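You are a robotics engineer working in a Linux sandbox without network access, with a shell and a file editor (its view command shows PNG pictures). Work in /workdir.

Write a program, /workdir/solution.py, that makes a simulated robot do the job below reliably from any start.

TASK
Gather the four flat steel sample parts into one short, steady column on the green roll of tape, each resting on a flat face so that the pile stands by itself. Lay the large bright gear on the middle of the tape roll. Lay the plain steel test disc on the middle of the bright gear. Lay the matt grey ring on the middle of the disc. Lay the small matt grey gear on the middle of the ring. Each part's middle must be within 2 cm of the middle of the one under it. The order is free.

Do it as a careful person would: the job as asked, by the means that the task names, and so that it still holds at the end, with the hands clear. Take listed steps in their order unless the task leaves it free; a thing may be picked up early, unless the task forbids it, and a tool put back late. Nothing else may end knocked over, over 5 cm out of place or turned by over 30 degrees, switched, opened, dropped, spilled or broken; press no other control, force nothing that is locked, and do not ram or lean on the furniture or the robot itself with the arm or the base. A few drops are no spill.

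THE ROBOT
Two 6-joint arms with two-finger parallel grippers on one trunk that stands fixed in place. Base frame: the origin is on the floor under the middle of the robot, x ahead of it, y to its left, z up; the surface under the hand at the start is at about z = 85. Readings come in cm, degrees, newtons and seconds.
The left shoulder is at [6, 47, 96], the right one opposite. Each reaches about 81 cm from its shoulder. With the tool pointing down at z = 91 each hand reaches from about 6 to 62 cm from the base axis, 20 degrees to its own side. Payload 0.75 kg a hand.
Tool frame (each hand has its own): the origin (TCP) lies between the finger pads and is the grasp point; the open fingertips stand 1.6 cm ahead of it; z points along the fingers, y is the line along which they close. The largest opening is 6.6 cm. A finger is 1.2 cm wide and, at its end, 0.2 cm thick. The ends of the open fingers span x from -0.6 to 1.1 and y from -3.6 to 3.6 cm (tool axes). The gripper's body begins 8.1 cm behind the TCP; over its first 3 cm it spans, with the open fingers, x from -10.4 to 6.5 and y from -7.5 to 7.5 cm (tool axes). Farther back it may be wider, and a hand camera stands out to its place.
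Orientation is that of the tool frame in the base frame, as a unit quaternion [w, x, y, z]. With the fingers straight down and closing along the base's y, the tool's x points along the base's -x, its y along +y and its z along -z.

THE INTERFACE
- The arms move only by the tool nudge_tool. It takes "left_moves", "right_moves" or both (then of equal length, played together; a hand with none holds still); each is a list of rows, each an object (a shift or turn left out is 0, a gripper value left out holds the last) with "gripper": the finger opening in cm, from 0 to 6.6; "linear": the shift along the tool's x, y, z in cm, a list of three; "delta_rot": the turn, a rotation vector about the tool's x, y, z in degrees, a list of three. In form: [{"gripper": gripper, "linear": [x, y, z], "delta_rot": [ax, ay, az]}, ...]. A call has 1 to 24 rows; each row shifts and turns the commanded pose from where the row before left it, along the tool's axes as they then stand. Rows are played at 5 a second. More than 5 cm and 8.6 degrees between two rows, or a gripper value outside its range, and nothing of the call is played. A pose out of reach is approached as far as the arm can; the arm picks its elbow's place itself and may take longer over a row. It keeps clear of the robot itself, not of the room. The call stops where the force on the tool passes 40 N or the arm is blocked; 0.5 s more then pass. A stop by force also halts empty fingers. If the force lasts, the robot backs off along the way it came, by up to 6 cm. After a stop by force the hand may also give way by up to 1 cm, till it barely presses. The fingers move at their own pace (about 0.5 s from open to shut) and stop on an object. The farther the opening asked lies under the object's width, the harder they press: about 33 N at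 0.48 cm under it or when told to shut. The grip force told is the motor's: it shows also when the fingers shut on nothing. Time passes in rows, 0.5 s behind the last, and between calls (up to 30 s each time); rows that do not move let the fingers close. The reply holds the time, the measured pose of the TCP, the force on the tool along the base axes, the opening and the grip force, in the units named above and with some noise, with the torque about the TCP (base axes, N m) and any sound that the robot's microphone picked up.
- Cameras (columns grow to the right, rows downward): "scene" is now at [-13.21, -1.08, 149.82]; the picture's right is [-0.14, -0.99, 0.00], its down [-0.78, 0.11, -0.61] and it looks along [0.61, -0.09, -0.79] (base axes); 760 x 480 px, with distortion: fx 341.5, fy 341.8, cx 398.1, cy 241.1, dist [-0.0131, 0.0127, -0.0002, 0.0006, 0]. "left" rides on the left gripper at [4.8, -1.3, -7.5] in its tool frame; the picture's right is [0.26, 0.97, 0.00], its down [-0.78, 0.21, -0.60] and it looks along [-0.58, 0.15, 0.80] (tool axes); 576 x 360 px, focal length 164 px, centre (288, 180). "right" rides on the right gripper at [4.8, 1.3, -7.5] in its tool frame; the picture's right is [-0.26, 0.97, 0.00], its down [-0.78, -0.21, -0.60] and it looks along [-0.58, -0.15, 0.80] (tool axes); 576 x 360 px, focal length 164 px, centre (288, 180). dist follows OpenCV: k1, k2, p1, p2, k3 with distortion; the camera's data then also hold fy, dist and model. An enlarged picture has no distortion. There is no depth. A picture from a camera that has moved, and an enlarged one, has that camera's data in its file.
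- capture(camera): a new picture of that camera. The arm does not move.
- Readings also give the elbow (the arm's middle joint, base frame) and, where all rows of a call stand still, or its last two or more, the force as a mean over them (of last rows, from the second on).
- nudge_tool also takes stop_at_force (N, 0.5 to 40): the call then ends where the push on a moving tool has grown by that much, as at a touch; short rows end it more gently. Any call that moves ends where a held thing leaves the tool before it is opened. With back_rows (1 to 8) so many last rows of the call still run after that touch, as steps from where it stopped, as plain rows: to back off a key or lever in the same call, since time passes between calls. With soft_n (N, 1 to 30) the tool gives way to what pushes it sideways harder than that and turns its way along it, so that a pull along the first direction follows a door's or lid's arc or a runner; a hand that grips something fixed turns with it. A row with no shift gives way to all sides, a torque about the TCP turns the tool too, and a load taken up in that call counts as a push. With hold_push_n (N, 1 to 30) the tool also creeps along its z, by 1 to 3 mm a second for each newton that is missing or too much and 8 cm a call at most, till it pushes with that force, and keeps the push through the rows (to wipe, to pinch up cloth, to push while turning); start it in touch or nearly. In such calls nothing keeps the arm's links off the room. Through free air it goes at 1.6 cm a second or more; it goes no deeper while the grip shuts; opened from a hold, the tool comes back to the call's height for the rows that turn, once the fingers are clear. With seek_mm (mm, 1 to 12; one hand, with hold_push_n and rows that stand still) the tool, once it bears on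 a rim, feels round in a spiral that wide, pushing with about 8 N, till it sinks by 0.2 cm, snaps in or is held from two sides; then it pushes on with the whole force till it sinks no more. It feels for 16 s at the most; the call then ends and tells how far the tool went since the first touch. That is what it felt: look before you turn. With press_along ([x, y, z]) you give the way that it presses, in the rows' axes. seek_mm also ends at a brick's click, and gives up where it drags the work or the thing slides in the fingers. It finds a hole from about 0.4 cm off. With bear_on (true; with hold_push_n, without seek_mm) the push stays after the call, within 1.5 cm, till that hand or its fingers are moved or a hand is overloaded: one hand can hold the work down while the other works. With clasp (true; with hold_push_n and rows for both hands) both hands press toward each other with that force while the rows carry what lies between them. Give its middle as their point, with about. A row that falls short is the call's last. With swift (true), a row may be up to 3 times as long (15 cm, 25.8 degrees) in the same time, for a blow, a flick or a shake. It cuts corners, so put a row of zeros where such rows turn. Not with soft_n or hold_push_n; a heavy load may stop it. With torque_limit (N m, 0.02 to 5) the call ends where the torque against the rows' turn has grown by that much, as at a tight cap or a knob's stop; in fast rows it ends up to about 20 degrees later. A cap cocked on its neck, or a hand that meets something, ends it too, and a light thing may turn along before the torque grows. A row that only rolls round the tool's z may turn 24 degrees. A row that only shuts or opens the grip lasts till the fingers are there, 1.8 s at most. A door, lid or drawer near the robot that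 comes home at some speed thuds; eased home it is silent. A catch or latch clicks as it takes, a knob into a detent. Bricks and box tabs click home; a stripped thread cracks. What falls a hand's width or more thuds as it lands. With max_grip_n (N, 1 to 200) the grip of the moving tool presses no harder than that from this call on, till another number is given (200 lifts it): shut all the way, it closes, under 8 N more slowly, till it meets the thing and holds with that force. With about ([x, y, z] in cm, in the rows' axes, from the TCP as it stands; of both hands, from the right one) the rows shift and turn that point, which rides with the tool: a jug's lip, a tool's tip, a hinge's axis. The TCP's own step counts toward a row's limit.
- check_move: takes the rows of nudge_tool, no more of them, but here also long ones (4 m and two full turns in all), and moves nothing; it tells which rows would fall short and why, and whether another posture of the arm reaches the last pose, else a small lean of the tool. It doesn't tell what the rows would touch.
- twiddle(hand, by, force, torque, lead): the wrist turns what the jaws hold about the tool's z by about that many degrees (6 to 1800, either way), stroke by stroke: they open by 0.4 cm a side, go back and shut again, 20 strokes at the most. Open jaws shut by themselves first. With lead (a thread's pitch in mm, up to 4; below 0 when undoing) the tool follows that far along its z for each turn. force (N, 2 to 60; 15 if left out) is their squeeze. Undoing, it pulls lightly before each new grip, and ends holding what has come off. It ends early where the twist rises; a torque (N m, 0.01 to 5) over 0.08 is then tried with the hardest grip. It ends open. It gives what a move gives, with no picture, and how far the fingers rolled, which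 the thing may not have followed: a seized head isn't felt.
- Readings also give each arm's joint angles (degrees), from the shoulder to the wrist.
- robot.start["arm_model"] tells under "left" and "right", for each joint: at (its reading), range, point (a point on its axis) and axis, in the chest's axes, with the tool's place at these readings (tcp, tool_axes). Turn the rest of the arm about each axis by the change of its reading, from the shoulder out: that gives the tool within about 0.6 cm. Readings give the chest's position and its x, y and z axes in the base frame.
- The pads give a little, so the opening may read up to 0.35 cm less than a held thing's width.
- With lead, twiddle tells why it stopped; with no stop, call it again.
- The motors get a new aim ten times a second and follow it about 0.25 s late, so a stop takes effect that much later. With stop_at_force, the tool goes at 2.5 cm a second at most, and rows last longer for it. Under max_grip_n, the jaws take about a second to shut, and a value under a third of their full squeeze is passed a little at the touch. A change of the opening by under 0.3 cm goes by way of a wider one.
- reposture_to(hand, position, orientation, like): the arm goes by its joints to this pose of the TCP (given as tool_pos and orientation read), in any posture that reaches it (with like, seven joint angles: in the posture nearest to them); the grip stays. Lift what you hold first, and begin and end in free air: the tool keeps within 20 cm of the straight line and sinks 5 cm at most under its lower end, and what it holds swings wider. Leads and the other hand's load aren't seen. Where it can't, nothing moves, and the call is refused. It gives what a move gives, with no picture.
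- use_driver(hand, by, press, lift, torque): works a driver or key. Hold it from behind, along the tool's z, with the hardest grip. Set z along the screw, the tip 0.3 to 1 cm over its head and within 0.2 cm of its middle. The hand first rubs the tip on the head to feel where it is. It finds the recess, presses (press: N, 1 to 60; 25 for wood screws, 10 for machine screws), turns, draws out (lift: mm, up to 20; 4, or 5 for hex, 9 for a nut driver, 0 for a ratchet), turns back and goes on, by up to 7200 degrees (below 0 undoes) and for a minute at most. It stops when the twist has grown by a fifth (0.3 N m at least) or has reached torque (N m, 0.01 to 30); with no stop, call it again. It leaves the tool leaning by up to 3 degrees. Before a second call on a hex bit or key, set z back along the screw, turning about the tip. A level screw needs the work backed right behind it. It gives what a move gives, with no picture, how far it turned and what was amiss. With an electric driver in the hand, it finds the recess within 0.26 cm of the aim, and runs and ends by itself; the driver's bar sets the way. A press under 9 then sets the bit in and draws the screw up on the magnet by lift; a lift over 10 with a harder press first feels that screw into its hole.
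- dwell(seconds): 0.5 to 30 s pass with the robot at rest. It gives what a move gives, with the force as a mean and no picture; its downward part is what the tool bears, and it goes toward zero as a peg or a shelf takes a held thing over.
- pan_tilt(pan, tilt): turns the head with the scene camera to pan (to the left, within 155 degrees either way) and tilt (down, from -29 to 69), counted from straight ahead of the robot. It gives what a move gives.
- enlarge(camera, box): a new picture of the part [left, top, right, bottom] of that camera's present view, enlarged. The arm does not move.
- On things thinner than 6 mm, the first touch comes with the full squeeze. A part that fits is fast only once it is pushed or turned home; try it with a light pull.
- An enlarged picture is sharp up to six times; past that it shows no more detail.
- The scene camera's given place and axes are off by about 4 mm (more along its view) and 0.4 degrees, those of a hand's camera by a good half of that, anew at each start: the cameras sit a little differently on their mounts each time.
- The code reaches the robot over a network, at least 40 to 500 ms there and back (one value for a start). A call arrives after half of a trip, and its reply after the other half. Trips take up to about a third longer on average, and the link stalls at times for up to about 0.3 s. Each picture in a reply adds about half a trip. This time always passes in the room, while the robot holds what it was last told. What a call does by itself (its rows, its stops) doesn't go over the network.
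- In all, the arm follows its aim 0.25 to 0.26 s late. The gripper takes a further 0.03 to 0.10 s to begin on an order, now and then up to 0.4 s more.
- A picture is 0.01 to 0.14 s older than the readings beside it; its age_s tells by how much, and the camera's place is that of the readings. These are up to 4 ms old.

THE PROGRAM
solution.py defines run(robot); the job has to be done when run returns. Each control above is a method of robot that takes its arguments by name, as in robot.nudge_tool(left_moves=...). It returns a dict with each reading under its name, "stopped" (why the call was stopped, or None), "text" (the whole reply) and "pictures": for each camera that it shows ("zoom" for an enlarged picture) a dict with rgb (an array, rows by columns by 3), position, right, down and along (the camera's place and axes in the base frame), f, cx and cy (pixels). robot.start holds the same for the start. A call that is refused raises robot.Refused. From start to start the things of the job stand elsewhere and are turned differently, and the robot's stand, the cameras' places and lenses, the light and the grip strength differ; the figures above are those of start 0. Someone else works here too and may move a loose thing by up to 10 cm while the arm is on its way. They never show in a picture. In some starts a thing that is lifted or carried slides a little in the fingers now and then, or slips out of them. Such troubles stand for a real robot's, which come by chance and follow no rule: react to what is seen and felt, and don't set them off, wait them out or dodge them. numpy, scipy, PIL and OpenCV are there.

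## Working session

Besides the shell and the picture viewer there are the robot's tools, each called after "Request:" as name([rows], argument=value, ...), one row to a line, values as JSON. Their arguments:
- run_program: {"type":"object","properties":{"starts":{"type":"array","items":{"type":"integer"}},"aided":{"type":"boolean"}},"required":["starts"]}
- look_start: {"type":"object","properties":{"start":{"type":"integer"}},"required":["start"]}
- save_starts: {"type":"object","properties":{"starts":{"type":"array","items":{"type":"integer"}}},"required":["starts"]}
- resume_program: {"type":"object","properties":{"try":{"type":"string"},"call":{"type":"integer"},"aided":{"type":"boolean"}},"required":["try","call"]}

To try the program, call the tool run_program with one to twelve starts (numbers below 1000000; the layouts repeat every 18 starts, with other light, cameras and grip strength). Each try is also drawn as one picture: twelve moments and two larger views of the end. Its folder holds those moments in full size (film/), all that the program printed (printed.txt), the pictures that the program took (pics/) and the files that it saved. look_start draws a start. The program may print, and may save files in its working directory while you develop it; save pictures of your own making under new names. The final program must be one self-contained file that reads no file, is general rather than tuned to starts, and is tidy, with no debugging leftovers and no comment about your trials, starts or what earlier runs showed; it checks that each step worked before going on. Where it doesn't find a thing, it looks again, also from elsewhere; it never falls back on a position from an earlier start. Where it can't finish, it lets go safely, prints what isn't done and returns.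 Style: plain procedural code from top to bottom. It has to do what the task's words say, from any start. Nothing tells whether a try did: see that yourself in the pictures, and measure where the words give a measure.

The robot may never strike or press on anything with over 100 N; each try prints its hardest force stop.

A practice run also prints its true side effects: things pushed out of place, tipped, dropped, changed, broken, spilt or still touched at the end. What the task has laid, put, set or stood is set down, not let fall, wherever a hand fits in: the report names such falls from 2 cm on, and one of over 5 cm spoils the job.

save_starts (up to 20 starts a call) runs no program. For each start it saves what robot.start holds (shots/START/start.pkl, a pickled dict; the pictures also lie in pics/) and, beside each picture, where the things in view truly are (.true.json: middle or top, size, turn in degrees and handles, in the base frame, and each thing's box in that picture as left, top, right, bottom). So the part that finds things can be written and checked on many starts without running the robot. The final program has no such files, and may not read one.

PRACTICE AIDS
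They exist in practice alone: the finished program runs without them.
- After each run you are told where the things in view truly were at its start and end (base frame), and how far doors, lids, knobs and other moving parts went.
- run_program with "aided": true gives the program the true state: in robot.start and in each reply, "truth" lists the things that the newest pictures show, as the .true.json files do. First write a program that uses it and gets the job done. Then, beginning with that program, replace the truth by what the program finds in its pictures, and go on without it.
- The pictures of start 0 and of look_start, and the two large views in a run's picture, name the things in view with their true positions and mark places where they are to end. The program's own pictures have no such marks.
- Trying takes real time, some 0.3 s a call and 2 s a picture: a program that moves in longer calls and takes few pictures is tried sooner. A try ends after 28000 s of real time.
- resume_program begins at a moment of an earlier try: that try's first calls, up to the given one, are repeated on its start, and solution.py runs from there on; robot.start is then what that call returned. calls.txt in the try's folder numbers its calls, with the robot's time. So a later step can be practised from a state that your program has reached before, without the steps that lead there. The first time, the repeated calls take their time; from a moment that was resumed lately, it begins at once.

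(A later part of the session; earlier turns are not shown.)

```bash
cd /workdir/dev; sed -n 480,911p main.py
```

```text
        place, lie, jacobian = forward(arm, joints)
        error = np.r_[tcp - place, turn_of(axes @ lie.T)]
        joints = joints + np.linalg.solve(jacobian.T @ jacobian + 1e-4 * np.eye(6), jacobian.T @ error)
    return joints


def note_pose(arm, tcp, axes):
    arm["joints"] = inverse(arm, tcp, axes, arm["joints"])
    arm["tip"], arm["axes"] = tcp + axes @ TIP, arm["skew"] @ axes


def note_reply(arm, reply):
    arm["joints"] = np.array(reply[arm["hand"] + "_joint angles"])[JOINTS]
    arm["opening"] = reply[arm["hand"] + "_gripper_width"]
    note_pose(arm, *tool_pose(reply, arm["hand"]))


def new_arm(start, hand):
    tcp, axes = tool_pose(start, hand)
    cam, model = start["pictures"][hand], start["arm_model"][hand]
    chest = np.array(start["chest position"]), np.transpose(start["chest axes"])
    arm = dict(hand=hand, model=model, chest=chest, shoulder=chest[0] + chest[1] @ model["point"][1],
               aim=(tcp, FINGERS_DOWN), lag_up=FRICTION_LAG.copy(), lag_down=-FRICTION_LAG, skew=LEVEL, camera=cam,
               mount=((cam["position"] - tcp) @ axes, axes.T @ camera_axes(cam)), mount_error=np.zeros(3),
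               calibrated=False)
    note_reply(arm, start)
    return arm


def play(robot, arm, rows):
    """Play rows; False if they were refused or cut short, or if the hand is not where they should have taken it."""
    for first in range(0, len(rows), 24):
        try:
            reply = robot.nudge_tool(**{arm["hand"] + "_moves": rows[first:first + 24]})
            stopped = reply["stopped"] or "out of reach" in reply["text"]
        except robot.Refused:
            reply, stopped = robot.dwell(seconds=0.5), True
        if stopped:
            break
    note_reply(arm, reply)
    (tcp, axes), (goal, lie) = tool_pose(reply, arm["hand"]), arm["aim"]
    if stopped or np.linalg.norm(tcp - goal) > 4 or np.linalg.norm(turn_of(lie.T @ axes)) > 10:
        arm["aim"] = tcp, axes
        return False
    return True


def rows_to(arm, joints):
    (start, lie), (tcp, axes) = arm["aim"], forward(arm, joints)[:2]
    swing = turn_of(lie.T @ axes)
    count = 1 + int(max(np.linalg.norm(tcp - start) / 4.8, np.linalg.norm(swing) / 8.3))
    arm["aim"] = tcp, axes
    return [dict(linear=((tcp - start) / count @ lie @ turn(swing * k / count)).tolist(),
                 delta_rot=(swing / count).tolist()) for k in range(count)]


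def sag(joints):
    """What must be added to the joint angles to make up for the arm's weight."""
    return np.array([0, -0.1 - 0.02 * joints[1], 0.1, 0, -0.95, 0])


def move(robot, arm, poses, pace=2.5):
    """Take the fingertips through the poses, leading each joint by what its friction holds it back."""
    path, tip, axes = [arm["joints"]], arm["tip"], arm["axes"]
    for goal, lie in poses:
        swing = turn_of(lie @ axes.T)
        count = 1 + int(max(np.linalg.norm(goal - tip) / pace, np.linalg.norm(swing) / 6))
        for share in np.arange(1, count + 1) / count:
            read = arm["skew"].T @ turn(share * swing) @ axes
            path.append(inverse(arm, tip + share * (goal - tip) - read @ TIP, read, path[-1]))
        tip, axes = goal, lie
    path = [joints + sag(joints) for joints in path]
    rest = (arm["lag_up"] + arm["lag_down"]) / 2
    rows, run, lead = [], np.zeros(6), rest
    for before, after in zip(path, path[1:]):
        run = np.where(run * (after - before) < 0, 0, run) + after - before
        lead = np.where(run > 0.04, arm["lag_up"], np.where(run < -0.04, arm["lag_down"], lead))
        rows += (rows_to(arm, before + lead) if not rows else []) + rows_to(arm, after + lead)
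    if not play(robot, arm, rows + [{}] * 3 + rows_to(arm, path[-1] + rest)):
        return False
    short = np.clip(path[-1] - sag(arm["joints"]) - arm["joints"], -0.8, 0.8) * (FRICTION_LAG > 0)
    arm["lag_up"] = arm["lag_up"] + 0.5 * short * (run > 0.04)
    arm["lag_down"] = arm["lag_down"] + 0.5 * short * (run < -0.04)
    return True


def set_fingers(robot, arm, opening):
    play(robot, arm, [dict(gripper=opening), {}, {}])


def is_holding(arm):
    return 3.0 < arm["opening"] < 4.5


def park(robot, arm):
    spot = np.array([40, 0.94 * arm["shoulder"][1], BENCH + 14])
    raised = at_height(arm["tip"], max(arm["tip"][2], BENCH + HEIGHTS.sum() + 2.5))
    move(robot, arm, [(raised, arm["axes"]), (spot, leaning(0, LEANS[0]))], pace=3.5)


# The hand cameras

def hand_picture(robot, arm, points):
    offset, lie = arm["mount"]
    seat = offset - arm["mount_error"] - TIP
    cam = moved_camera(arm["camera"], arm["tip"] + arm["axes"] @ seat, arm["axes"] @ lie)
    cam = enlarged(robot, arm["hand"], cam, points)
    axes = camera_axes(cam) @ lie.T
    note_pose(arm, cam["position"] - axes @ offset, axes)
    return moved_camera(cam, arm["tip"] + arm["axes"] @ seat, arm["axes"] @ lie)


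def finger_outline(opening):
    """Points and tangents of the fingertips' edges, in tool axes from TIP."""
    edges = np.array([[(-0.97, 0, 0), (0, 0, 0)], [(-0.97, 0, 0), (-1.67, 0.19, -2)],
                      [(0.075, 0.42, -0.4), (0.34, 1.09, -1.8)]]) + (0, opening / 2, 0)
    edges = np.vstack([edges, edges * (1, -1, 1)])
    shares = np.linspace(0.1, 0.9, 12)
    points = np.vstack([edges[:, 0] + share * (edges[:, 1] - edges[:, 0]) for share in shares])
    return points, np.tile(unit(edges[:, 1] - edges[:, 0]), (len(shares), 1))


def calibrate(robot, arm):
    """Find how the camera sits on its mount from where it sees the fingertips."""
    points, tangents = finger_outline(arm["opening"])
    cam = hand_picture(robot, arm, arm["tip"] + 1.15 * points @ arm["axes"].T)
    guesses = [arm["tip"] + arm["axes"] @ shift for shift in itertools.product((-0.3, 0, 0.3), repeat=3)]
    fits = [refine(cam, points, tangents, guess, arm["axes"], (1, 1, 1, 0.01, 0.01, 0.01)) for guess in guesses]
    best = max(fits, key=lambda fit: fit["quality"])
    if best["quality"] > 0.6:
        arm.update(mount_error=(best["place"] - arm["tip"]) @ arm["axes"], calibrated=True)


def sight(arm, cam, thing, reach, correct=True):
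    """A thing as the hand camera sees it, or None. A level thing's apparent slope corrects the hand's."""
    tilt, spread = (8, 3) if reach > 2 else (8, 1) if reach > 1.2 else (4, 1)
    fit = locate(cam, thing["shape"], thing["place"], reach, thing["axes"], tilt, spread)
    fix = levelling(fit["axes"][:, 2]) if correct and is_level(thing) else LEVEL
    if merit(fit) < (1.05 if thing["shape"] == "tape" else 0.9) or slope_of(fix @ arm["skew"]) > 12:
        return None
    arm["skew"], arm["axes"] = fix @ arm["skew"], fix @ arm["axes"]
    place = arm["tip"] + fix @ (fit["place"] - arm["tip"])
    return dict(thing, place=place, axes=thing["axes"] if is_level(thing) else fit["axes"])


def shows_face(arm, part, tip, axes):
    """Whether the hand camera, with the fingertips there, sees enough of a part's face to judge its distance."""
    view = unit(tip + axes @ (arm["mount"][0] - TIP) - part["place"]) @ part["axes"][:, 2]
    return is_level(part) or (abs(view) if is_on_edge(part["axes"]) else view) > 0.4


def view_tape(robot, arm, bench, axes, distance):
    """Point the fingers at the pile from that far away; returns the tape as the hand camera sees it, or None."""
    if not move(robot, arm, [(bench["top"]["place"] - distance * axes[:, 2], axes)], pace=3.5):
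        return None
    cam = hand_picture(robot, arm, cage(bench["tape"], 7, 2, 0))
    return sight(arm, cam, dict(shape="tape", place=bench["tape"], axes=LEVEL), 4)


def look_by_hand(robot, arm, bench, shape):
    """Look round the tape and behind it with a hand camera, for a part that the head camera misses."""
    tape, known, part = bench["tape"], known_places(bench), None
    seen = view_tape(robot, arm, bench, facing(arm, tape, LEANS[0]), 13)
    if seen:
        wide, close = (hand_picture(robot, arm, cage(seen["place"], radius, 2, 0)) for radius in (13, 8))
        for cam in (wide, close):
            cam["position"] = cam["position"] + tape - seen["place"]
        lying = [thing for thing in distinct_parts(scan(wide, tape, (22, 22)))
                 if thing["shape"] == shape and not any(in_line(thing, place, 2.5) for place in known)]
        part = lying[0] if lying else find_resting(close, shape, at_height(tape + (3, 0, 0), BENCH), 4.5, 90, known)
    park(robot, arm)
    return part


def find_part(robot, arms, bench, memory, number):
    """A loose part: where the survey saw it, else where it left the hand, else as seen from the sides."""
    shape, part = COLUMN[number], bench["loose"].get(number)
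    if part:
        return look_closely(robot, bench, shape, at_height(part["place"], BENCH), 1, 32) or part
    if number in memory["let go"]:
        part = look_closely(robot, bench, shape, memory["let go"][number], 9, 90, known_places(bench))
    for arm in arms:
        if not part and "shine" in memory:
            part = look_by_hand(robot, arm, bench, shape)
    return part


# Planning a grasp

def stretch(arm, tip, axes):
    """How far the wrist is from the shoulder."""
    length = np.linalg.norm(np.subtract(arm["model"]["tcp"], arm["model"]["point"][5]))
    return np.linalg.norm(tip - axes @ (TIP + length * UP) - arm["shoulder"])


def hand_points():
    """Points on the open fingers, the camera and the gripper's body, in tool axes from TIP."""
    points = []
    for side in (-1, 1):
        for back in np.arange(0, 10, 0.75):
            for x in (min(0.2 * back, 2), -0.5, max(-1 - 0.35 * back, -3.5)):
                points += [(x, side * y, -back) for y in (OPEN / 2, min(OPEN / 2 + 0.25 + 0.5 * back, 7.5))]
        points += [(x, side * y, z) for x in (2.5, 4, 5.7) for y in (0, 1.5, 3) for z in (-8.3, -9.7, -12)]
    return np.array(points)


def grip_point(part, axes):
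    """Where the fingertips take a part."""
    place, height = part["place"], SHAPES[part["shape"]]["height"]
    if not is_level(part):
        return place - height / 2 * part["axes"][:, 2] + axes @ (0.45, 0, 0.5)
    return place - min(0.75, height if place[2] - height < BENCH + 1.3 else 0.65 * height) * UP


def clearance(bench, tip, axes):
    """How much room the open hand has round the part that it is about to take."""
    points = tip + hand_points() @ axes.T
    others = bench["clutter"][apart(bench["clutter"], tip) > 3.8]
    gaps = [np.hypot(cKDTree(others[:, :2]).query(points[:, :2])[0], np.maximum(points[:, 2] - BENCH - 2.2, 0))]
    if tip[2] < bench["tape"][2]:
        for radius, top in ((3.1, bench["tape"]), (2.4, bench["top"]["place"])):
            gaps.append(np.maximum(apart(points, top) - radius, points[:, 2] - top[2]) - 0.3)
    return np.min(gaps)


def facing(arm, place, lean, swing=0):
    return leaning(bearing(place - arm["shoulder"]) + swing, lean)


def backwards(arm, place):
    return unit(at_height(arm["shoulder"] - place, 0))


def goal_stretch(arm, goal, lean):
    return stretch(arm, goal + 3 * UP, facing(arm, goal, lean))


def plan_grasp(arms, bench, part, goal, side):
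    """The arm and hand axes that reach both the part and the goal with most room for the fingers."""
    place = part["place"]
    plans = []
    for arm, lean, swing in itertools.product(arms, LEANS, range(-60, 61, 10)):
        axes = facing(arm, place, lean, swing)
        longest = max(stretch(arm, place + 5 * UP, axes), goal_stretch(arm, goal, lean))
        if stretch(arm, place, axes) > LEAST_STRETCH and longest < FULL_STRETCH:
            strain = 0.3 * max(longest - EASY_STRETCH, 0) + 0.01 * longest + 0.04 * lean + 0.012 * abs(swing - side)
            room = min(clearance(bench, grip_point(part, axes), axes), 1.2)
            askew = abs(axes[:, 1] @ part["axes"][:, 2])
            plans.append((strain - 1.5 * room + 6 * askew, arm, axes))
    return min(plans, key=lambda plan: plan[0])[1:] if plans else None


def free_spot(arms, arm, bench, lean):
    """A clear spot on the bench, well away from the tape, from which some arm can reach the pile."""
    goal = bench["top"]["place"]
    builders = [other for other in arms if goal_stretch(other, goal, LEANS[-1]) < FULL_STRETCH]
    options = []
    for x, y in itertools.product(bench["edge"] + np.arange(5, 21, 2), range(-36, 37, 2)):
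        spot = np.array([x, y, BENCH])
        if 25 < goal_stretch(arm, spot + 3 * UP, lean) < EASY_STRETCH:
            beyond = min((goal_stretch(other, spot + 3 * UP, LEANS[-2]) for other in builders), default=0)
            cost = 4 * max(7 - apart(bench["clutter"], spot).min(), 0) + 2 * max(beyond - EASY_STRETCH, 0)
            way = apart(np.linspace(arm["tip"], spot), goal)
            cost += max(18 - way[-1], 0) + 5 * max(8 - way.min(), 0) + 0.05 * apart(spot, arm["tip"])
            options.append((cost, spot))
    return min(options, key=lambda option: option[0])[1]


# Picking and laying

def pick(robot, arm, bench, part, axes):
    """Close the fingers on a part; returns what is known of it in the hand, or None."""
    seen = None
    if apart(part["place"], bench["tape"]) < 7 and not shows_face(arm, part, part["place"], axes):
        landmark = view_tape(robot, arm, bench, axes, 5)
        seen = landmark and dict(part, place=part["place"] + landmark["place"] - bench["tape"])
    hover = at_height(part["place"], max(part["place"][2] + 5, BENCH + 6.6))
    if not move(robot, arm, [(hover, axes)], pace=3.5):
        return None
    if not arm["calibrated"]:
        calibrate(robot, arm)
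    for reach, above in [(3.0, 2.6), (1.5, 1.1)] + [(1.0, 0)] * 4:
        if not seen or shows_face(arm, seen, arm["tip"], axes):
            seen = seen or part
            cam = hand_picture(robot, arm, cage(seen["place"], 2.3 + reach, 1.2, 0))
            seen = sight(arm, cam, seen, reach, correct=reach < 3)
        if not seen:
            return None
        grip = grip_point(seen, axes)
        if abs(grip[2] - arm["tip"][2]) < 0.12 and apart(grip, arm["tip"]) < 0.22:
            break
        if not move(robot, arm, [(grip + above * UP, axes)], pace=1 if above else 0.7):
            return None
    set_fingers(robot, arm, 0)
    if not is_holding(arm):
        return None
    return dict(shape=part["shape"], offset=(seen["place"] - arm["tip"]) @ arm["axes"] * (1, 0, 1),
                axes=arm["axes"].T @ part["axes"], height_error=np.clip(seen["place"][2] - part["place"][2], -1, 1))


def held_place(arm, held):
    return arm["tip"] + arm["axes"] @ held["offset"]


def hang_of(arm, held):
    return stature(held["shape"], arm["axes"] @ held["axes"]) + held["height_error"]


def carry(robot, arm, held, foot, above):
    """Lift the held part, carry it low over the bench and raise it over the place where it is to stand."""
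    hang = hang_of(arm, held)
    start, end = held_place(arm, held), foot + (hang + above) * UP
    low = max(start[2] + 1.5, BENCH + hang + 3.2)
    swing = bearing(foot - arm["shoulder"]) - bearing(arm["axes"][:, 2])
    way = max(apart(start, end), 0.1)
    poses = []
    for left in sorted({way, min(way, 11), min(way, 7), 0}, reverse=True):
        axes = turn([0, 0, swing * (1 - left / way)]) @ arm["axes"]
        place = at_height(end + (start - end) * left / way, np.interp(left, (7, 11), (max(low, end[2]), low)))
        poses.append((place - axes @ held["offset"], axes))
    return move(robot, arm, poses + [(end - axes @ held["offset"], axes)], pace=1.8) and is_holding(arm)


def look_at_load(robot, arm, held, tape, reach):
    """Note how the part sits in the fingers; returns the tape as seen under it, or None."""
    place = held_place(arm, held)
    both = np.vstack([cage(tape["place"], 3.1 + reach / 2, 1.9, 0), cage(place, 2.6, 1.2, 0.3)])
    cam = hand_picture(robot, arm, both)
    fit = locate(cam, held["shape"], place, 1.0, arm["axes"] @ held["axes"], tilt=8, spread=1)
    if merit(fit) > 1:
        held.update(offset=(fit["place"] - arm["tip"]) @ arm["axes"], axes=arm["axes"].T @ fit["axes"])
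    return sight(arm, cam, tape, reach)


def lay(robot, arm, held, bench, top):
    """Lower the held part onto the pile by sight; True once it sits there."""
    rise = (top - bench["tape"]) * (0.5, 0.5, 1)
    tape = dict(shape="tape", place=bench["tape"] + held["height_error"] * UP, axes=LEVEL)
    # Over a tall pile the camera sees the whole tape only from a little way back.
    back = backwards(arm, top)
    reach, above, misses = 3.0, 2.5, 0
    if not carry(robot, arm, held, top + 0.6 * rise[2] * back, above):
        return False
    axes, trim = arm["axes"], np.zeros(3)
    for _ in range(12):
        seen = look_at_load(robot, arm, held, tape, reach)
        place = held_place(arm, held)
        if seen:
            tape, reach = seen, 1.2
            seat = tape["place"] + rise + SHAPES[held["shape"]]["height"] * UP
            gap, centred = place[2] - seat[2], apart(place, seat) < 0.55
            if centred and gap < (0.5 if above < 0 else 0.15):
                return True
            above = max(0.55 * gap - 0.45, -0.15) if centred else max(0.6 * gap, 0.8)
            axes = levelling(axes @ held["axes"][:, 2]) @ axes
            tip = seat + above * UP - axes @ held["offset"]
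        else:
            tip, reach, misses = arm["tip"] + back + 0.3 * UP, 3.0, misses + 1
        if misses > 2 or not move(robot, arm, [(tip + trim, axes)], pace=0.5) or not is_holding(arm):
            return False
        trim = np.clip(trim + (tip - arm["tip"]) * (0.4, 0.4, 0), -0.6, 0.6)
    return False


def set_aside(robot, arms, arm, held, bench):
    """Lower the held part onto a free spot of the bench; one that is on edge is tipped so that it settles flat."""
    tipping = LEANS[0] if is_on_edge(arm["axes"] @ held["axes"]) else 0
    spot = free_spot(arms, arm, bench, 180 - slope_of(arm["axes"]) - tipping)
    for _ in range(2):
        if is_holding(arm) and carry(robot, arm, held, spot, 3.0):
            axes = arm["axes"] @ turn([0, tipping, 0])
            for above in (1.0, -0.25):
                sink = held_place(arm, held)[2] - hang_of(arm, held) - spot[2] - above
                move(robot, arm, [(arm["tip"] - sink * UP, axes)], pace=0.5)
            return


# The job

def next_job(robot, arms, bench, memory):
    """The number of the part to take next, that part if it is found, and what it is to be laid on."""
    pile, top = bench["pile"], bench["top"]
    if merit(top) < 0.95:
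        number = max(memory["let go"], default=1)
        return number, look_closely(robot, bench, COLUMN[number], bench["tape"], 4, 48), None
    if pile and pile[-1] != len(pile):
        return pile[-1], top, None
    if apart(top["place"], bench["tape"]) > OFF_CENTRE:
        return pile[-1], top, at_height(bench["tape"], top["place"][2] - HEIGHTS[pile[-1]])
    number = len(pile) + 1
    part = find_part(robot, arms, bench, memory, number) if number < len(COLUMN) else None
    return number, part, top["place"] if part and is_level(part) else None


def run(robot):
    arms = [new_arm(robot.start, hand) for hand in ("left", "right")]
    for arm in arms:
        park(robot, arm)
        calibrate(robot, arm)
    memory = {"let go": {}}
    attempts = [0] * len(COLUMN)
    stacked, misses = 0, 0
    while misses < len(VIEWS):
        bench = look_at_bench(robot, memory, VIEWS[misses])
        misses += 1
        if not bench:
            continue
        number, part, goal = next_job(robot, arms, bench, memory)
        stacked = sum(level == found < number for level, found in enumerate(bench["pile"], 1))
        if number == len(COLUMN) or attempts[number] == 12:
            break
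        side = SIDES[attempts[number] % len(SIDES)]
        plan = part and goal is not None and plan_grasp(arms, bench, part, goal, side)
        if part and not plan:
            goal, plan = None, plan_grasp(arms, bench, part, part["place"], side)
        if not plan:
            continue
        misses = 0
        attempts[number] += 1
        arm, axes = plan
        held = pick(robot, arm, bench, part, axes)
        laid = held and goal is not None and lay(robot, arm, held, bench, goal)
        if held and not laid:
            set_aside(robot, arms, arm, held, bench)
        if held:
            memory["let go"][number] = at_height(arm["tip"], BENCH)
        set_fingers(robot, arm, OPEN)
        park(robot, arm)
    if stacked == len(NAMES):
        print("The column stands on the tape.")
    else:
        print("Not done; still to be laid on the column:", ", ".join(NAMES[stacked:]))
```

```bash
cd /workdir/dev; cat hook.py; echo ------; cat far.py; echo ------; cat ev.sh; echo -----; cat ov.py; echo -----; cat t9.py; echo ------; cat t22.py; echo -----; cat t23.py; echo ----; cat seed.py; ls ../runs | tail -20
```

```text
# ---- development logging ----
import pickle as _pk
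np.set_printoptions(linewidth=220, suppress=True, precision=2)
_LOG = []
_TRUTH = {}
_N = [0]
_VERBOSE = __VERBOSE__
def _enc(c):
    return dict(c, rgb=cv2.imencode('.png', c['rgb'])[1])
class _Spy:
    def __init__(s, r):
        s.r = r; s.start = r.start; s.Refused = r.Refused
    def __getattr__(s, n):
        def call(**k):
            out = getattr(s.r, n)(**k); _N[0] += 1
            for t in out.get('truth') or []:
                if 'foot_top_z' in t: _TRUTH[t['name']] = t
            for c in out['pictures'].values(): c['call'] = _N[0]
            if n == 'nudge_tool':
                h = 'left' if 'left_moves' in k else 'right'
                extra = [l for l in out['text'].split('\n') if not l.startswith(('left_', 'right_', 'time', 'chest', 'head', 'left joints', 'right joints'))]
                if extra or any('gripper' in r for r in k[h + '_moves']):
                    print(f'  #{_N[0]} t={out["time"]} {h} w={out[h+"_gripper_width"]} g={out[h+"_grasp_force"]} F={out[h+"_wrist_force"]}', extra)
            return out
        return call
def _tr():
    return ' '.join(f"{n.split()[0][0]}{n.split()[1][0]}{_TRUTH[n]['centre']}/{_TRUTH[n]['tilt']}" for n in ('insulating tape', 'bright gear', 'test disc', 'matt ring', 'matt gear') if n in _TRUTH)
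def _wrap(name, after):
    if name not in globals(): return
    f = globals()[name]
    def g(*a, **k):
        out = f(*a, **k); after(out, *a, **k); return out
    globals()[name] = g
_PICS = {}
def _locate(fit, cam, shape, middle, reach, axes=LEVEL, tilt=0, spread=0, **k):
    loose = spread > 0; k['tilt'] = tilt
    if cam['call'] not in _PICS: _PICS[cam['call']] = _enc(cam)['rgb']
    _LOG.append(dict(tag='locate', cam={a: b for a, b in cam.items() if a != 'rgb'}, shape=shape, middle=middle, reach=reach, axes=axes, loose=loose, k=k, fit={a: b for a, b in fit.items() if a != 'cam'}, truth=dict(_TRUTH)))
    if loose or 'avoid' in k: print(f"  #{cam['call']} fit {shape} s={fit['score']:.2f} q={fit['quality']:.2f} at {fit['place']} d={fit['place']-middle} tilt={np.degrees(fit['axes'][:2,2])}", _tr() if shape == 'tape' else '')
_wrap('locate', _locate)
def _move(ok, robot, arm, poses, *a, **k):
    print(f"  #{_N[0]} move {arm['hand']} {ok} to {poses[-1][0]} err {arm['tip']-poses[-1][0]} rot {turn_of(arm['axes'] @ poses[-1][1].T).round(1)} elbow {arm['joints'][2]:.0f} w={arm['opening']}")
    if _VERBOSE and 'debug' in arm: print('        run', arm['debug'][0].round(1), 'lag', arm['debug'][1], 'up', arm['lag_up'], 'down', arm['lag_down'])
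    _LOG.append(dict(tag='move', hand=arm['hand'], ok=ok, joints=arm['joints'], up=arm.get('lag_up'), down=arm.get('lag_down'), debug=arm.get('debug'), err=arm['tip']-poses[-1][0], goal=poses[-1][0], k=k))
_wrap('move', _move)
_wrap('calibrate', lambda ok, robot, arm: print('calibrate', arm['hand'], arm['calibrated'], arm['mount_error']))
def _bench(b, *a, **k):
    if b is None: return print('BENCH none', _tr())
    print(f"BENCH #{_N[0]} tape {b['tape']} pile {b['pile']} m={merit(b['top']):.2f} top {b['top']['place']-b['tape']} edge {b['edge']}", [(n, p['place'].round(1).tolist()[:2], round(float(p['score']), 2)) + ((round(float(flank_brightness(p))),) if p['shape'] == 'gear' else ()) for n, p in b['loose'].items()], '\n      TRUE', _tr())
    _LOG.append(dict(tag='bench', clutter=b['clutter'], pile=b['pile'], margin=merit(b['top']), call=_N[0], truth=dict(_TRUTH)))
_wrap('look_at_bench', _bench)
_wrap('plan_grasp', lambda p, arms, bench, part, goal, side: print('PLAN', part['shape'], p and (p[0]['hand'], 'swing', round(bearing(p[1][:, 2]) - bearing(part['place'] - p[0]['shoulder'])), 'lean', round(180 - slope_of(p[1])), 'room', round(float(clearance(bench, grip_point(part, p[1]), p[1])), 2))))
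_wrap('pick', lambda h, *a: print('PICK', h and (h['offset'], round(float(h['height_error']), 2))))
_wrap('lay', lambda h, *a: print('LAY', h))
_wrap('set_aside', lambda h, robot, arms, arm, held, bench: is_holding(arm) and print('ASIDE', arm['tip'].round(1).tolist()))
_wrap('look_closely', lambda p, robot, bench, shape, place, reach, *a: (reach > 1 or not p or not is_level(p)) and print('SEARCH close', reach, p and (p['place'].round(1).tolist(), round(slope_of(p['axes'])), round(float(merit(p)), 2))))
_wrap('look_by_hand', lambda p, *a: print('SEARCH hand', p and (p['place'].round(1).tolist(), round(slope_of(p['axes'])), round(float(merit(p)), 2))))
_run = run
def run(robot):
    try:
        _run(_Spy(robot))
    finally:
        print('.' + ' ' * 2600 + '.')
        _pk.dump((_LOG, _PICS), open('log.pkl', 'wb'))
------

# ---- development: leave parts leaning on the far side of the tape, or standing on edge ----
_lay = lay
_DROP = dict(rng=None, done=set())
def lay(robot, arm, held, bench, top):
    if _DROP['rng'] is None: _DROP['rng'] = np.random.default_rng(int(robot.start['pictures']['scene']['f'] * 1000))
    rng, n = _DROP['rng'], len(bench['pile']) + 1
    if n not in _DROP['done']:
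        _DROP['done'].add(n)
        lean = 180 - slope_of(arm['axes'])
        for _ in range(30):
            az, d = rng.uniform(-70, 70), rng.uniform(4.35, 4.6) if n > 1 else rng.uniform(3.4, 4.5)
            spot = bench['tape'] + d * spoke(az)
            if goal_stretch(arm, spot + 4 * UP, lean) < 57.3: break
        else:
            return _lay(robot, arm, held, bench, top)
        print('DROP on rim', held['shape'], round(d, 1), round(az))
        if not carry(robot, arm, held, top + 1.5 * backwards(arm, top), 2.5): return False
        seen = look_at_load(robot, arm, held, dict(shape='tape', place=bench['tape'] + held['height_error'] * UP, axes=LEVEL), 3.0)
        if seen: spot = seen['place'] + d * spoke(az)
        tip = at_height(spot - arm['axes'] @ held['offset'], arm['tip'][2])
        move(robot, arm, [(tip, arm['axes'])])
        move(robot, arm, [(at_height(tip, spot[2] + 0.7), arm['axes'])], pace=0.7)
        set_fingers(robot, arm, OPEN)
        return False
    return _lay(robot, arm, held, bench, top)
------
#!/bin/bash
# brief events of runs with prefix $1
cd /workdir/runs; for r in $1_*; do echo "$r: $(grep -E "^(PLAN|PICK|LAY|ASIDE|BENCH|The col|Not done|Trace|calibrate .* False|SEARCH|DROP)| move .* False|out of reach" $r/printed.txt | sed -E "s/BENCH.*pile (\([^)]*\)) (m=[-0-9.]*).*/\n   [\1] \2/; s/PICK \(array.*/pick/; s/['(),]//g; s/PLAN //; s/ *#[0-9]* move .* False.*/STOP/; s/swing 0 lean 28 //; s/LAY True/laid/" | cut -c1-100 | tr '\n' ' ' | sed 's/    \[/| [/g')"; done
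-----
import sys,glob,pickle,numpy as np,cv2
import main as M
from lg import sheet
_C={}
def log(run):
    if run not in _C: _C[run]=pickle.load(open(f'/workdir/runs/{run}/log.pkl','rb'))
    return _C[run]
def cam_of(run,e): return dict(e['cam'],rgb=cv2.imdecode(log(run)[1][e['cam']['call']],1))
def entry(run,call,shape): return [e for e in log(run)[0] if e['tag']=='locate' and e['cam']['call']==call and e['shape']==shape][0]
def draw(cam,fit,z=2,size=(560,400)):
    p,t=M.outline(fit['shape'],(cam['position']-fit['place'])@fit['axes'])
    uv=M.project(cam,fit['place']+p@fit['axes'].T)
    z=min(size[0]/np.ptp(uv[:,0]),size[1]/np.ptp(uv[:,1]))/1.3
    c=(uv.min(0)+uv.max(0))/2; o=np.array(size)/2-c*z
    im=cv2.warpAffine(cam['rgb'],np.array([[z,0,o[0]+z/2-.5],[0,z,o[1]+z/2-.5]]),size,flags=cv2.INTER_CUBIC)
    for q in uv*z+o: cv2.circle(im,(int(q[0]),int(q[1])),1,(255,0,0),-1)
    cv2.putText(im,f"q={fit['quality']:.2f}",(5,20),0,0.6,(255,255,0),2)
    return im
if __name__=='__main__':
    ims=[]
    for a in sys.argv[1:]:
        run,call,shape=a.split(':');e=entry(run,int(call),shape)
        ims.append(draw(cam_of(run,e),e['fit']))
    sheet(ims,3,'../pics/a.png')
-----
import json,cv2,numpy as np,glob
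import main as M
np.set_printoptions(precision=2,suppress=True)
def load(p):
    j=json.load(open(p+'.json')); c={k:(np.array(v) if isinstance(v,list) else v) for k,v in j.items()}
    c['rgb']=cv2.imread(p+'.png')[...,::-1].copy(); return c
if __name__=='__main__':
  for f in sorted(glob.glob('../runs/008_start28/pics/*_zoom.json')):
    c=load(f[:-5])
    if c['position'][2]<130 and np.hypot(*(c['position'][:2]-(45,-1)))<9.5:
        r=M.locate(c,'tape',np.array([45,-1,86.9]),3); print(f[-14:],round(r['score'],2),round(r['quality'],2),r['place'],np.degrees(r['axes'][:2,2]))
------
# all logged wide searches, with the new any-pose search
import glob,time,sys
from ov import *
from ov import _C
from multiprocessing import Pool
np.set_printoptions(precision=1,suppress=True,linewidth=200)
def job(r):
    cv2.setNumThreads(1);out=[];last=None
    for e in log(r)[0]:
        if e['tag']=='locate' and e['reach']==9 and e['k'].get('tilt')==0:
            T=e['truth'];key=str([T[n]['centre'] for n in M.NAMES])
            if key==last: continue
            last=key
            c=cam_of(r,e);t=time.time()
            f=M.locate(c,e['shape'],e['middle'],9,tilt=90,avoid=e['k'].get('avoid',()))
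            n=min((n for n in M.NAMES if e['shape'] in n),key=lambda n:M.apart(np.array(T[n]['centre']),f['place']))
            out.append((f"{r}:{c['call']} {e['shape']} s={f['score']:.2f} q={f['quality']:.2f} {f['place']} sl {M.slope_of(f['axes']):.0f} b {M.bearing(f['axes'][:,2]):.0f} flat {M.merit(e['fit']):.2f} true {T[n]['centre']} {T[n]['tilt']} t={time.time()-t:.0f}",draw(c,f,size=(256,200))))
    _C.clear();return out
R=[r.split('/')[-1] for p in sys.argv[1:] for r in sorted(glob.glob(f'../runs/{p}_*'))]
O=sum(Pool(2).map(job,R,1),[])
for o in O: print(o[0])
sheet([o[1] for o in O],5,'../pics/a.png')
-----
import pickle,glob,numpy as np,main as M
np.set_printoptions(precision=1,suppress=True,linewidth=200)
R=[]
for f in glob.glob('../shots/*/start.pkl'):
    s=pickle.load(open(f,'rb'));A=[M.new_arm(s,h) for h in ('left','right')]
    for k,a in enumerate(A):
        R.append([int(f.split('/')[2]),k,M.stretch(a,a['tip'],a['axes']),a['joints'][2],a['tip'][0],a['tip'][1]*(1-2*k),a['tip'][2],np.linalg.norm(M.turn_of(a['axes']@M.FINGERS_DOWN.T)),a['opening'],np.linalg.norm(A[0]['tip']-A[1]['tip']),a['shoulder'][2]])
R=np.array(R);print(len(R)//2,'starts; cols: start hand stretch elbow x y z tilt open apart shoulder');print(np.percentile(R,[0,2,50,98,100],axis=0))
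print(R[np.argsort(-R[:,2])[:8]]);print(R[np.argsort(R[:,9])[:4]])
----

# ---- development: memory as it was in the resumed try ----
_lab = look_at_bench
def look_at_bench(robot, memory, view):
    if not memory['let go']:
        if robot.start['time'] < 60: memory.update({'let go': {1: np.array([47., -4, 85])}, 'shine': 80})
        else: memory.update({'let go': {1: np.array([45., -6, 85]), 2: np.array([45., -6, 85]), 3: np.array([43., -2, 85])}, 'shine': 100})
    return _lab(robot, memory, view)
_new_arm = new_arm
_run2 = run
def run(robot):
    robot.start['pictures'] = {h: robot.capture(camera=h)['pictures'][h] for h in ('left', 'right')}
    robot.start.setdefault('arm_model', {'left': {'at': [52.8, 21.33, 0.0, 68.5, -0.02, 91.04, 52.66], 'range': [[-175.0, 175.0], [-104.0, 70.0], [0.0, 0.0], [2.0, 178.0], [-175.0, 175.0], [-105.0, 126.0], [-175.0, 175.0]], 'point': [[6.0, 47.0, -4.8], [6.0, 47.0, 0.0], [6.0, 47.0, 0.0], [15.95, 33.89, 25.78], [28.04, 17.96, 25.84], [34.09, 9.99, 25.87], [33.99, 10.12, 15.39]], 'axis': [[0.0, 0.0, -1.0], [0.7966, 0.6046, 0.0], [0.0, 0.0, 0.0], [0.7966, 0.6046, 0.0], [-0.6046, 0.7966, -0.003], [0.7966, 0.6046, 0.0004], [0.0089, -0.0124, 0.9999]], 'slides': [False, False, False, False, False, False, False], 'tcp': [33.92, 10.24, 5.9], 'tool_axes': [[-1.0, 0.0016, 0.0081], [0.0017, 0.9999, 0.0123], [-0.0081, 0.0124, -0.9999]]}, 'right': {'at': [49.76, 4.49, 0.0, 79.91, 0.03, 96.34, 49.67], 'range': [[-175.0, 175.0], [-104.0, 70.0], [0.0, 0.0], [2.0, 178.0], [-175.0, 175.0], [-105.0, 126.0], [-175.0, 175.0]], 'point': [[6.0, -47.0, -4.81], [6.0, -47.0, 0.0], [6.0, -47.0, 0.0], [11.35, -40.68, 29.44], [24.21, -25.48, 31.39], [30.64, -17.88, 32.37], [30.55, -17.98, 21.9]], 'axis': [[0.0, 0.0, 1.0], [-0.7634, 0.646, 0.0], [0.0, 0.0, 0.0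], [-0.7634, 0.646, 0.0], [0.6429, 0.7597, 0.0976], [-0.7634, 0.6459, 0.0006], [-0.0087, -0.0094, -0.9999]], 'slides': [False, False, False, False, False, False, False], 'tcp': [30.47, -18.07, 12.4], 'tool_axes': [[-1.0, -0.0008, 0.0079], [-0.0009, 1.0, -0.0094], [-0.0079, -0.0094, -0.9999]]}})
    _run2(robot)
016_start3003
016_start4004
016_start5005
016_start54
016_start55
016_start56
016_start57
016_start58
016_start59
016_start6006
017_start1001
018_start1001
019_start1001
020_start24
021_start1001
022_start24
023_start60
023_start62
023_start64
023_start66
```

```bash
cd /workdir/runs; head -c 3500 023_start60/printed.txt; echo; echo ======; head -20 023_start60/calls.txt | cut -c1-600; ls 023_start60 023_start60/film
```

```text
  #1 t=1.2 left w=6.61 g=0.0 F=[2.2, -2.3, -2.1] ['left hand out of reach, approached as far as the arm can: row 1 (row 1: the arm is stretched; short by 0.6 cm and 0.0 degrees)', 'stops so far: 1, the hardest at 40 N', 'stopped in row 2 (left hand): the force on the tool passed its limit at 40 N (the readings are from after the stop); the commanded pose is now the measured one']
  #1 move left False to [40.   44.18 99.  ] err [ -5.55 -42.79   0.51] rot [ 2.2 29.3  0.7] elbow 12 w=6.61
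calibrate left True [0.16 0.26 0.28]
  #3 t=5.5 right w=6.61 g=0.1 F=[-0.3, -2.3, -6.9] ['stops so far: 1, the hardest at 40 N']
  #3 move right True to [ 40.   -44.18  99.  ] err [-0.03 -0.01 -0.58] rot [ 0.1  0.8 -0.1] elbow 125 w=6.61
calibrate right True [-0.06  0.01  0.32]
BENCH #10 tape [45.69 -5.99 86.9 ] pile () m=1.88 top [0. 0. 0.] edge 26.0 [(1, [41.2, -31.5], 0.87, 101), (4, [35.2, -1.8], 0.64, 67), (3, [46.8, 1.9], 0.89), (2, [35.7, -21.7], 0.86)] 
      TRUE it[45.0, -6.0, 85.9]/0 bg[40.6, -31.4, 85.5]/0 td[35.2, -21.6, 85.2]/0 mr[46.1, 1.8, 85.6]/0 mg[34.6, -1.8, 85.5]/0
  #11 fit gear s=0.87 q=0.58 at [ 41.24 -31.5   86.  ] d=[-0.    0.01  0.  ] tilt=[-0.  0.] 
  #11 fit gear s=0.87 q=0.69 at [ 40.93 -31.32  86.36] d=[-0.31  0.18  0.  ] tilt=[-0.65  0.01] 
PLAN gear ('right', 'swing', 0, 'lean', 28, 'room', 3.67)
  #12 t=17.0 right w=6.61 g=0.0 F=[-1.1, -0.8, -1.5] ['stops so far: 1, the hardest at 40 N']
  #12 move right True to [ 41.24 -31.5   91.6 ] err [-0.08  0.05 -0.04] rot [-0.   0.2 -0.1] elbow 126 w=6.61
  #13 fit gear s=0.75 q=0.63 at [ 40.75 -31.49  86.08] d=[-0.49  0.01  0.08] tilt=[-2.89  3.81] 
  #14 t=20.6 right w=6.61 g=0.1 F=[6.4, 2.3, -1.5] ['stops so far: 1, the hardest at 40 N']
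  #14 move right True to [ 40.75 -31.49  87.93] err [-0.02  0.05  0.02] rot [-0.1  0.1  0.4] elbow 130 w=6.61
  #15 fit gear s=0.64 q=0.69 at [ 40.52 -31.12  86.09] d=[-0.23  0.37  0.  ] tilt=[-2.23  3.4 ] 
  #16 t=23.4 right w=6.61 g=0.1 F=[4.6, 1.7, -0.3] ['stops so far: 1, the hardest at 40 N']
  #16 move right True to [ 40.45 -31.01  86.47] err [0.03 0.05 0.16] rot [ 0.3 -0.2  0.1] elbow 132 w=6.61
  #17 fit gear s=0.64 q=0.75 at [ 40.47 -30.78  86.2 ] d=[0.02 0.23 0.08] tilt=[ 0.16 -0.17] 
  #18 t=26.0 right w=6.61 g=0.2 F=[2.7, 2.1, -4.2] ['stops so far: 1, the hardest at 40 N']
  #18 move right True to [ 40.47 -30.78  85.45] err [-0.19  0.24 -0.05] rot [0.5 0.2 0.5] elbow 132 w=6.61
  #19 fit gear s=0.53 q=0.76 at [ 40.47 -30.76  86.19] d=[ 0.    0.02 -0.  ] tilt=[ 0.03 -0.19] 
  #20 t=28.4 right w=6.61 g=0.1 F=[2.0, -0.6, -1.8] ['stops so far: 1, the hardest at 40 N']
  #20 move right True to [ 40.47 -30.76  85.44] err [-0.06  0.03  0.02] rot [ 0.2  0.1 -0. ] elbow 132 w=6.61
  #21 fit gear s=0.57 q=0.77 at [ 40.48 -30.74  86.2 ] d=[0.01 0.01 0.01] tilt=[-0.01 -0.03] 
  #22 t=31.0 right w=3.68 g=33.3 F=[-0.6, -1.4, 0.1] ['stops so far: 1, the hardest at 40 N']
PICK (array([-0.46, -0.  , -0.61]), 0.2)
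DROP on rim gear 3.7 -46
  #23 t=36.3 right w=3.68 g=32.8 F=[3.2, 4.2, -0.6] ['stops so far: 1, the hardest at 40 N']
  #23 move right True to [44.56 -7.16 89.84] err [-0.05  0.13 -0.16] rot [-0.2  0.1  0. ] elbow 85 w=3.68
  #24 fit gear s=0.62 q=0.68 at [44.5  -7.06 90.48] d=[-0.09 -0.12  0.04] tilt=[-0.14 -0.51] 
  #24 fit tape s=0.77 q=0.74 at [44.69 -5.36 86.9 ] d=[-1.    0.64 -0.2 ] tilt=[-1.18 -0.54] it[45.0, -6.0, 85.9]/0 bg[44.8, -7.6, 89.9]/2 td[35.2, -21.6, 85.2]/0 mr[46.1, 1.8, 85.6]/0 mg[34.6, -1.8, 85.5]/0
  #25 t=39.2 right w=
======
1 1.2 s nudge_tool
2 1.4 s enlarge
3 5.5 s nudge_tool
4 5.7 s enlarge
5 7.3 s pan_tilt
6 7.5 s capture
7 7.9 s enlarge
8 9.6 s enlarge
9 11.7 s enlarge
10 12.9 s enlarge
11 13.3 s enlarge
12 17.0 s nudge_tool
13 17.2 s enlarge
14 20.6 s nudge_tool
15 20.9 s enlarge
16 23.4 s nudge_tool
17 23.6 s enlarge
18 26.0 s nudge_tool
19 26.2 s enlarge
20 28.4 s nudge_tool
023_start60:
calls.txt
film
film.png
log.pkl
pics
printed.txt
solution.py

023_start60/film:
00_0s.png
01_8s.png
02_26s.png
03_42s.png
04_51s.png
05_88s.png
06_102s.png
07_122s.png
08_136s.png
09_144s.png
10_163s.png
11_169s.png
```

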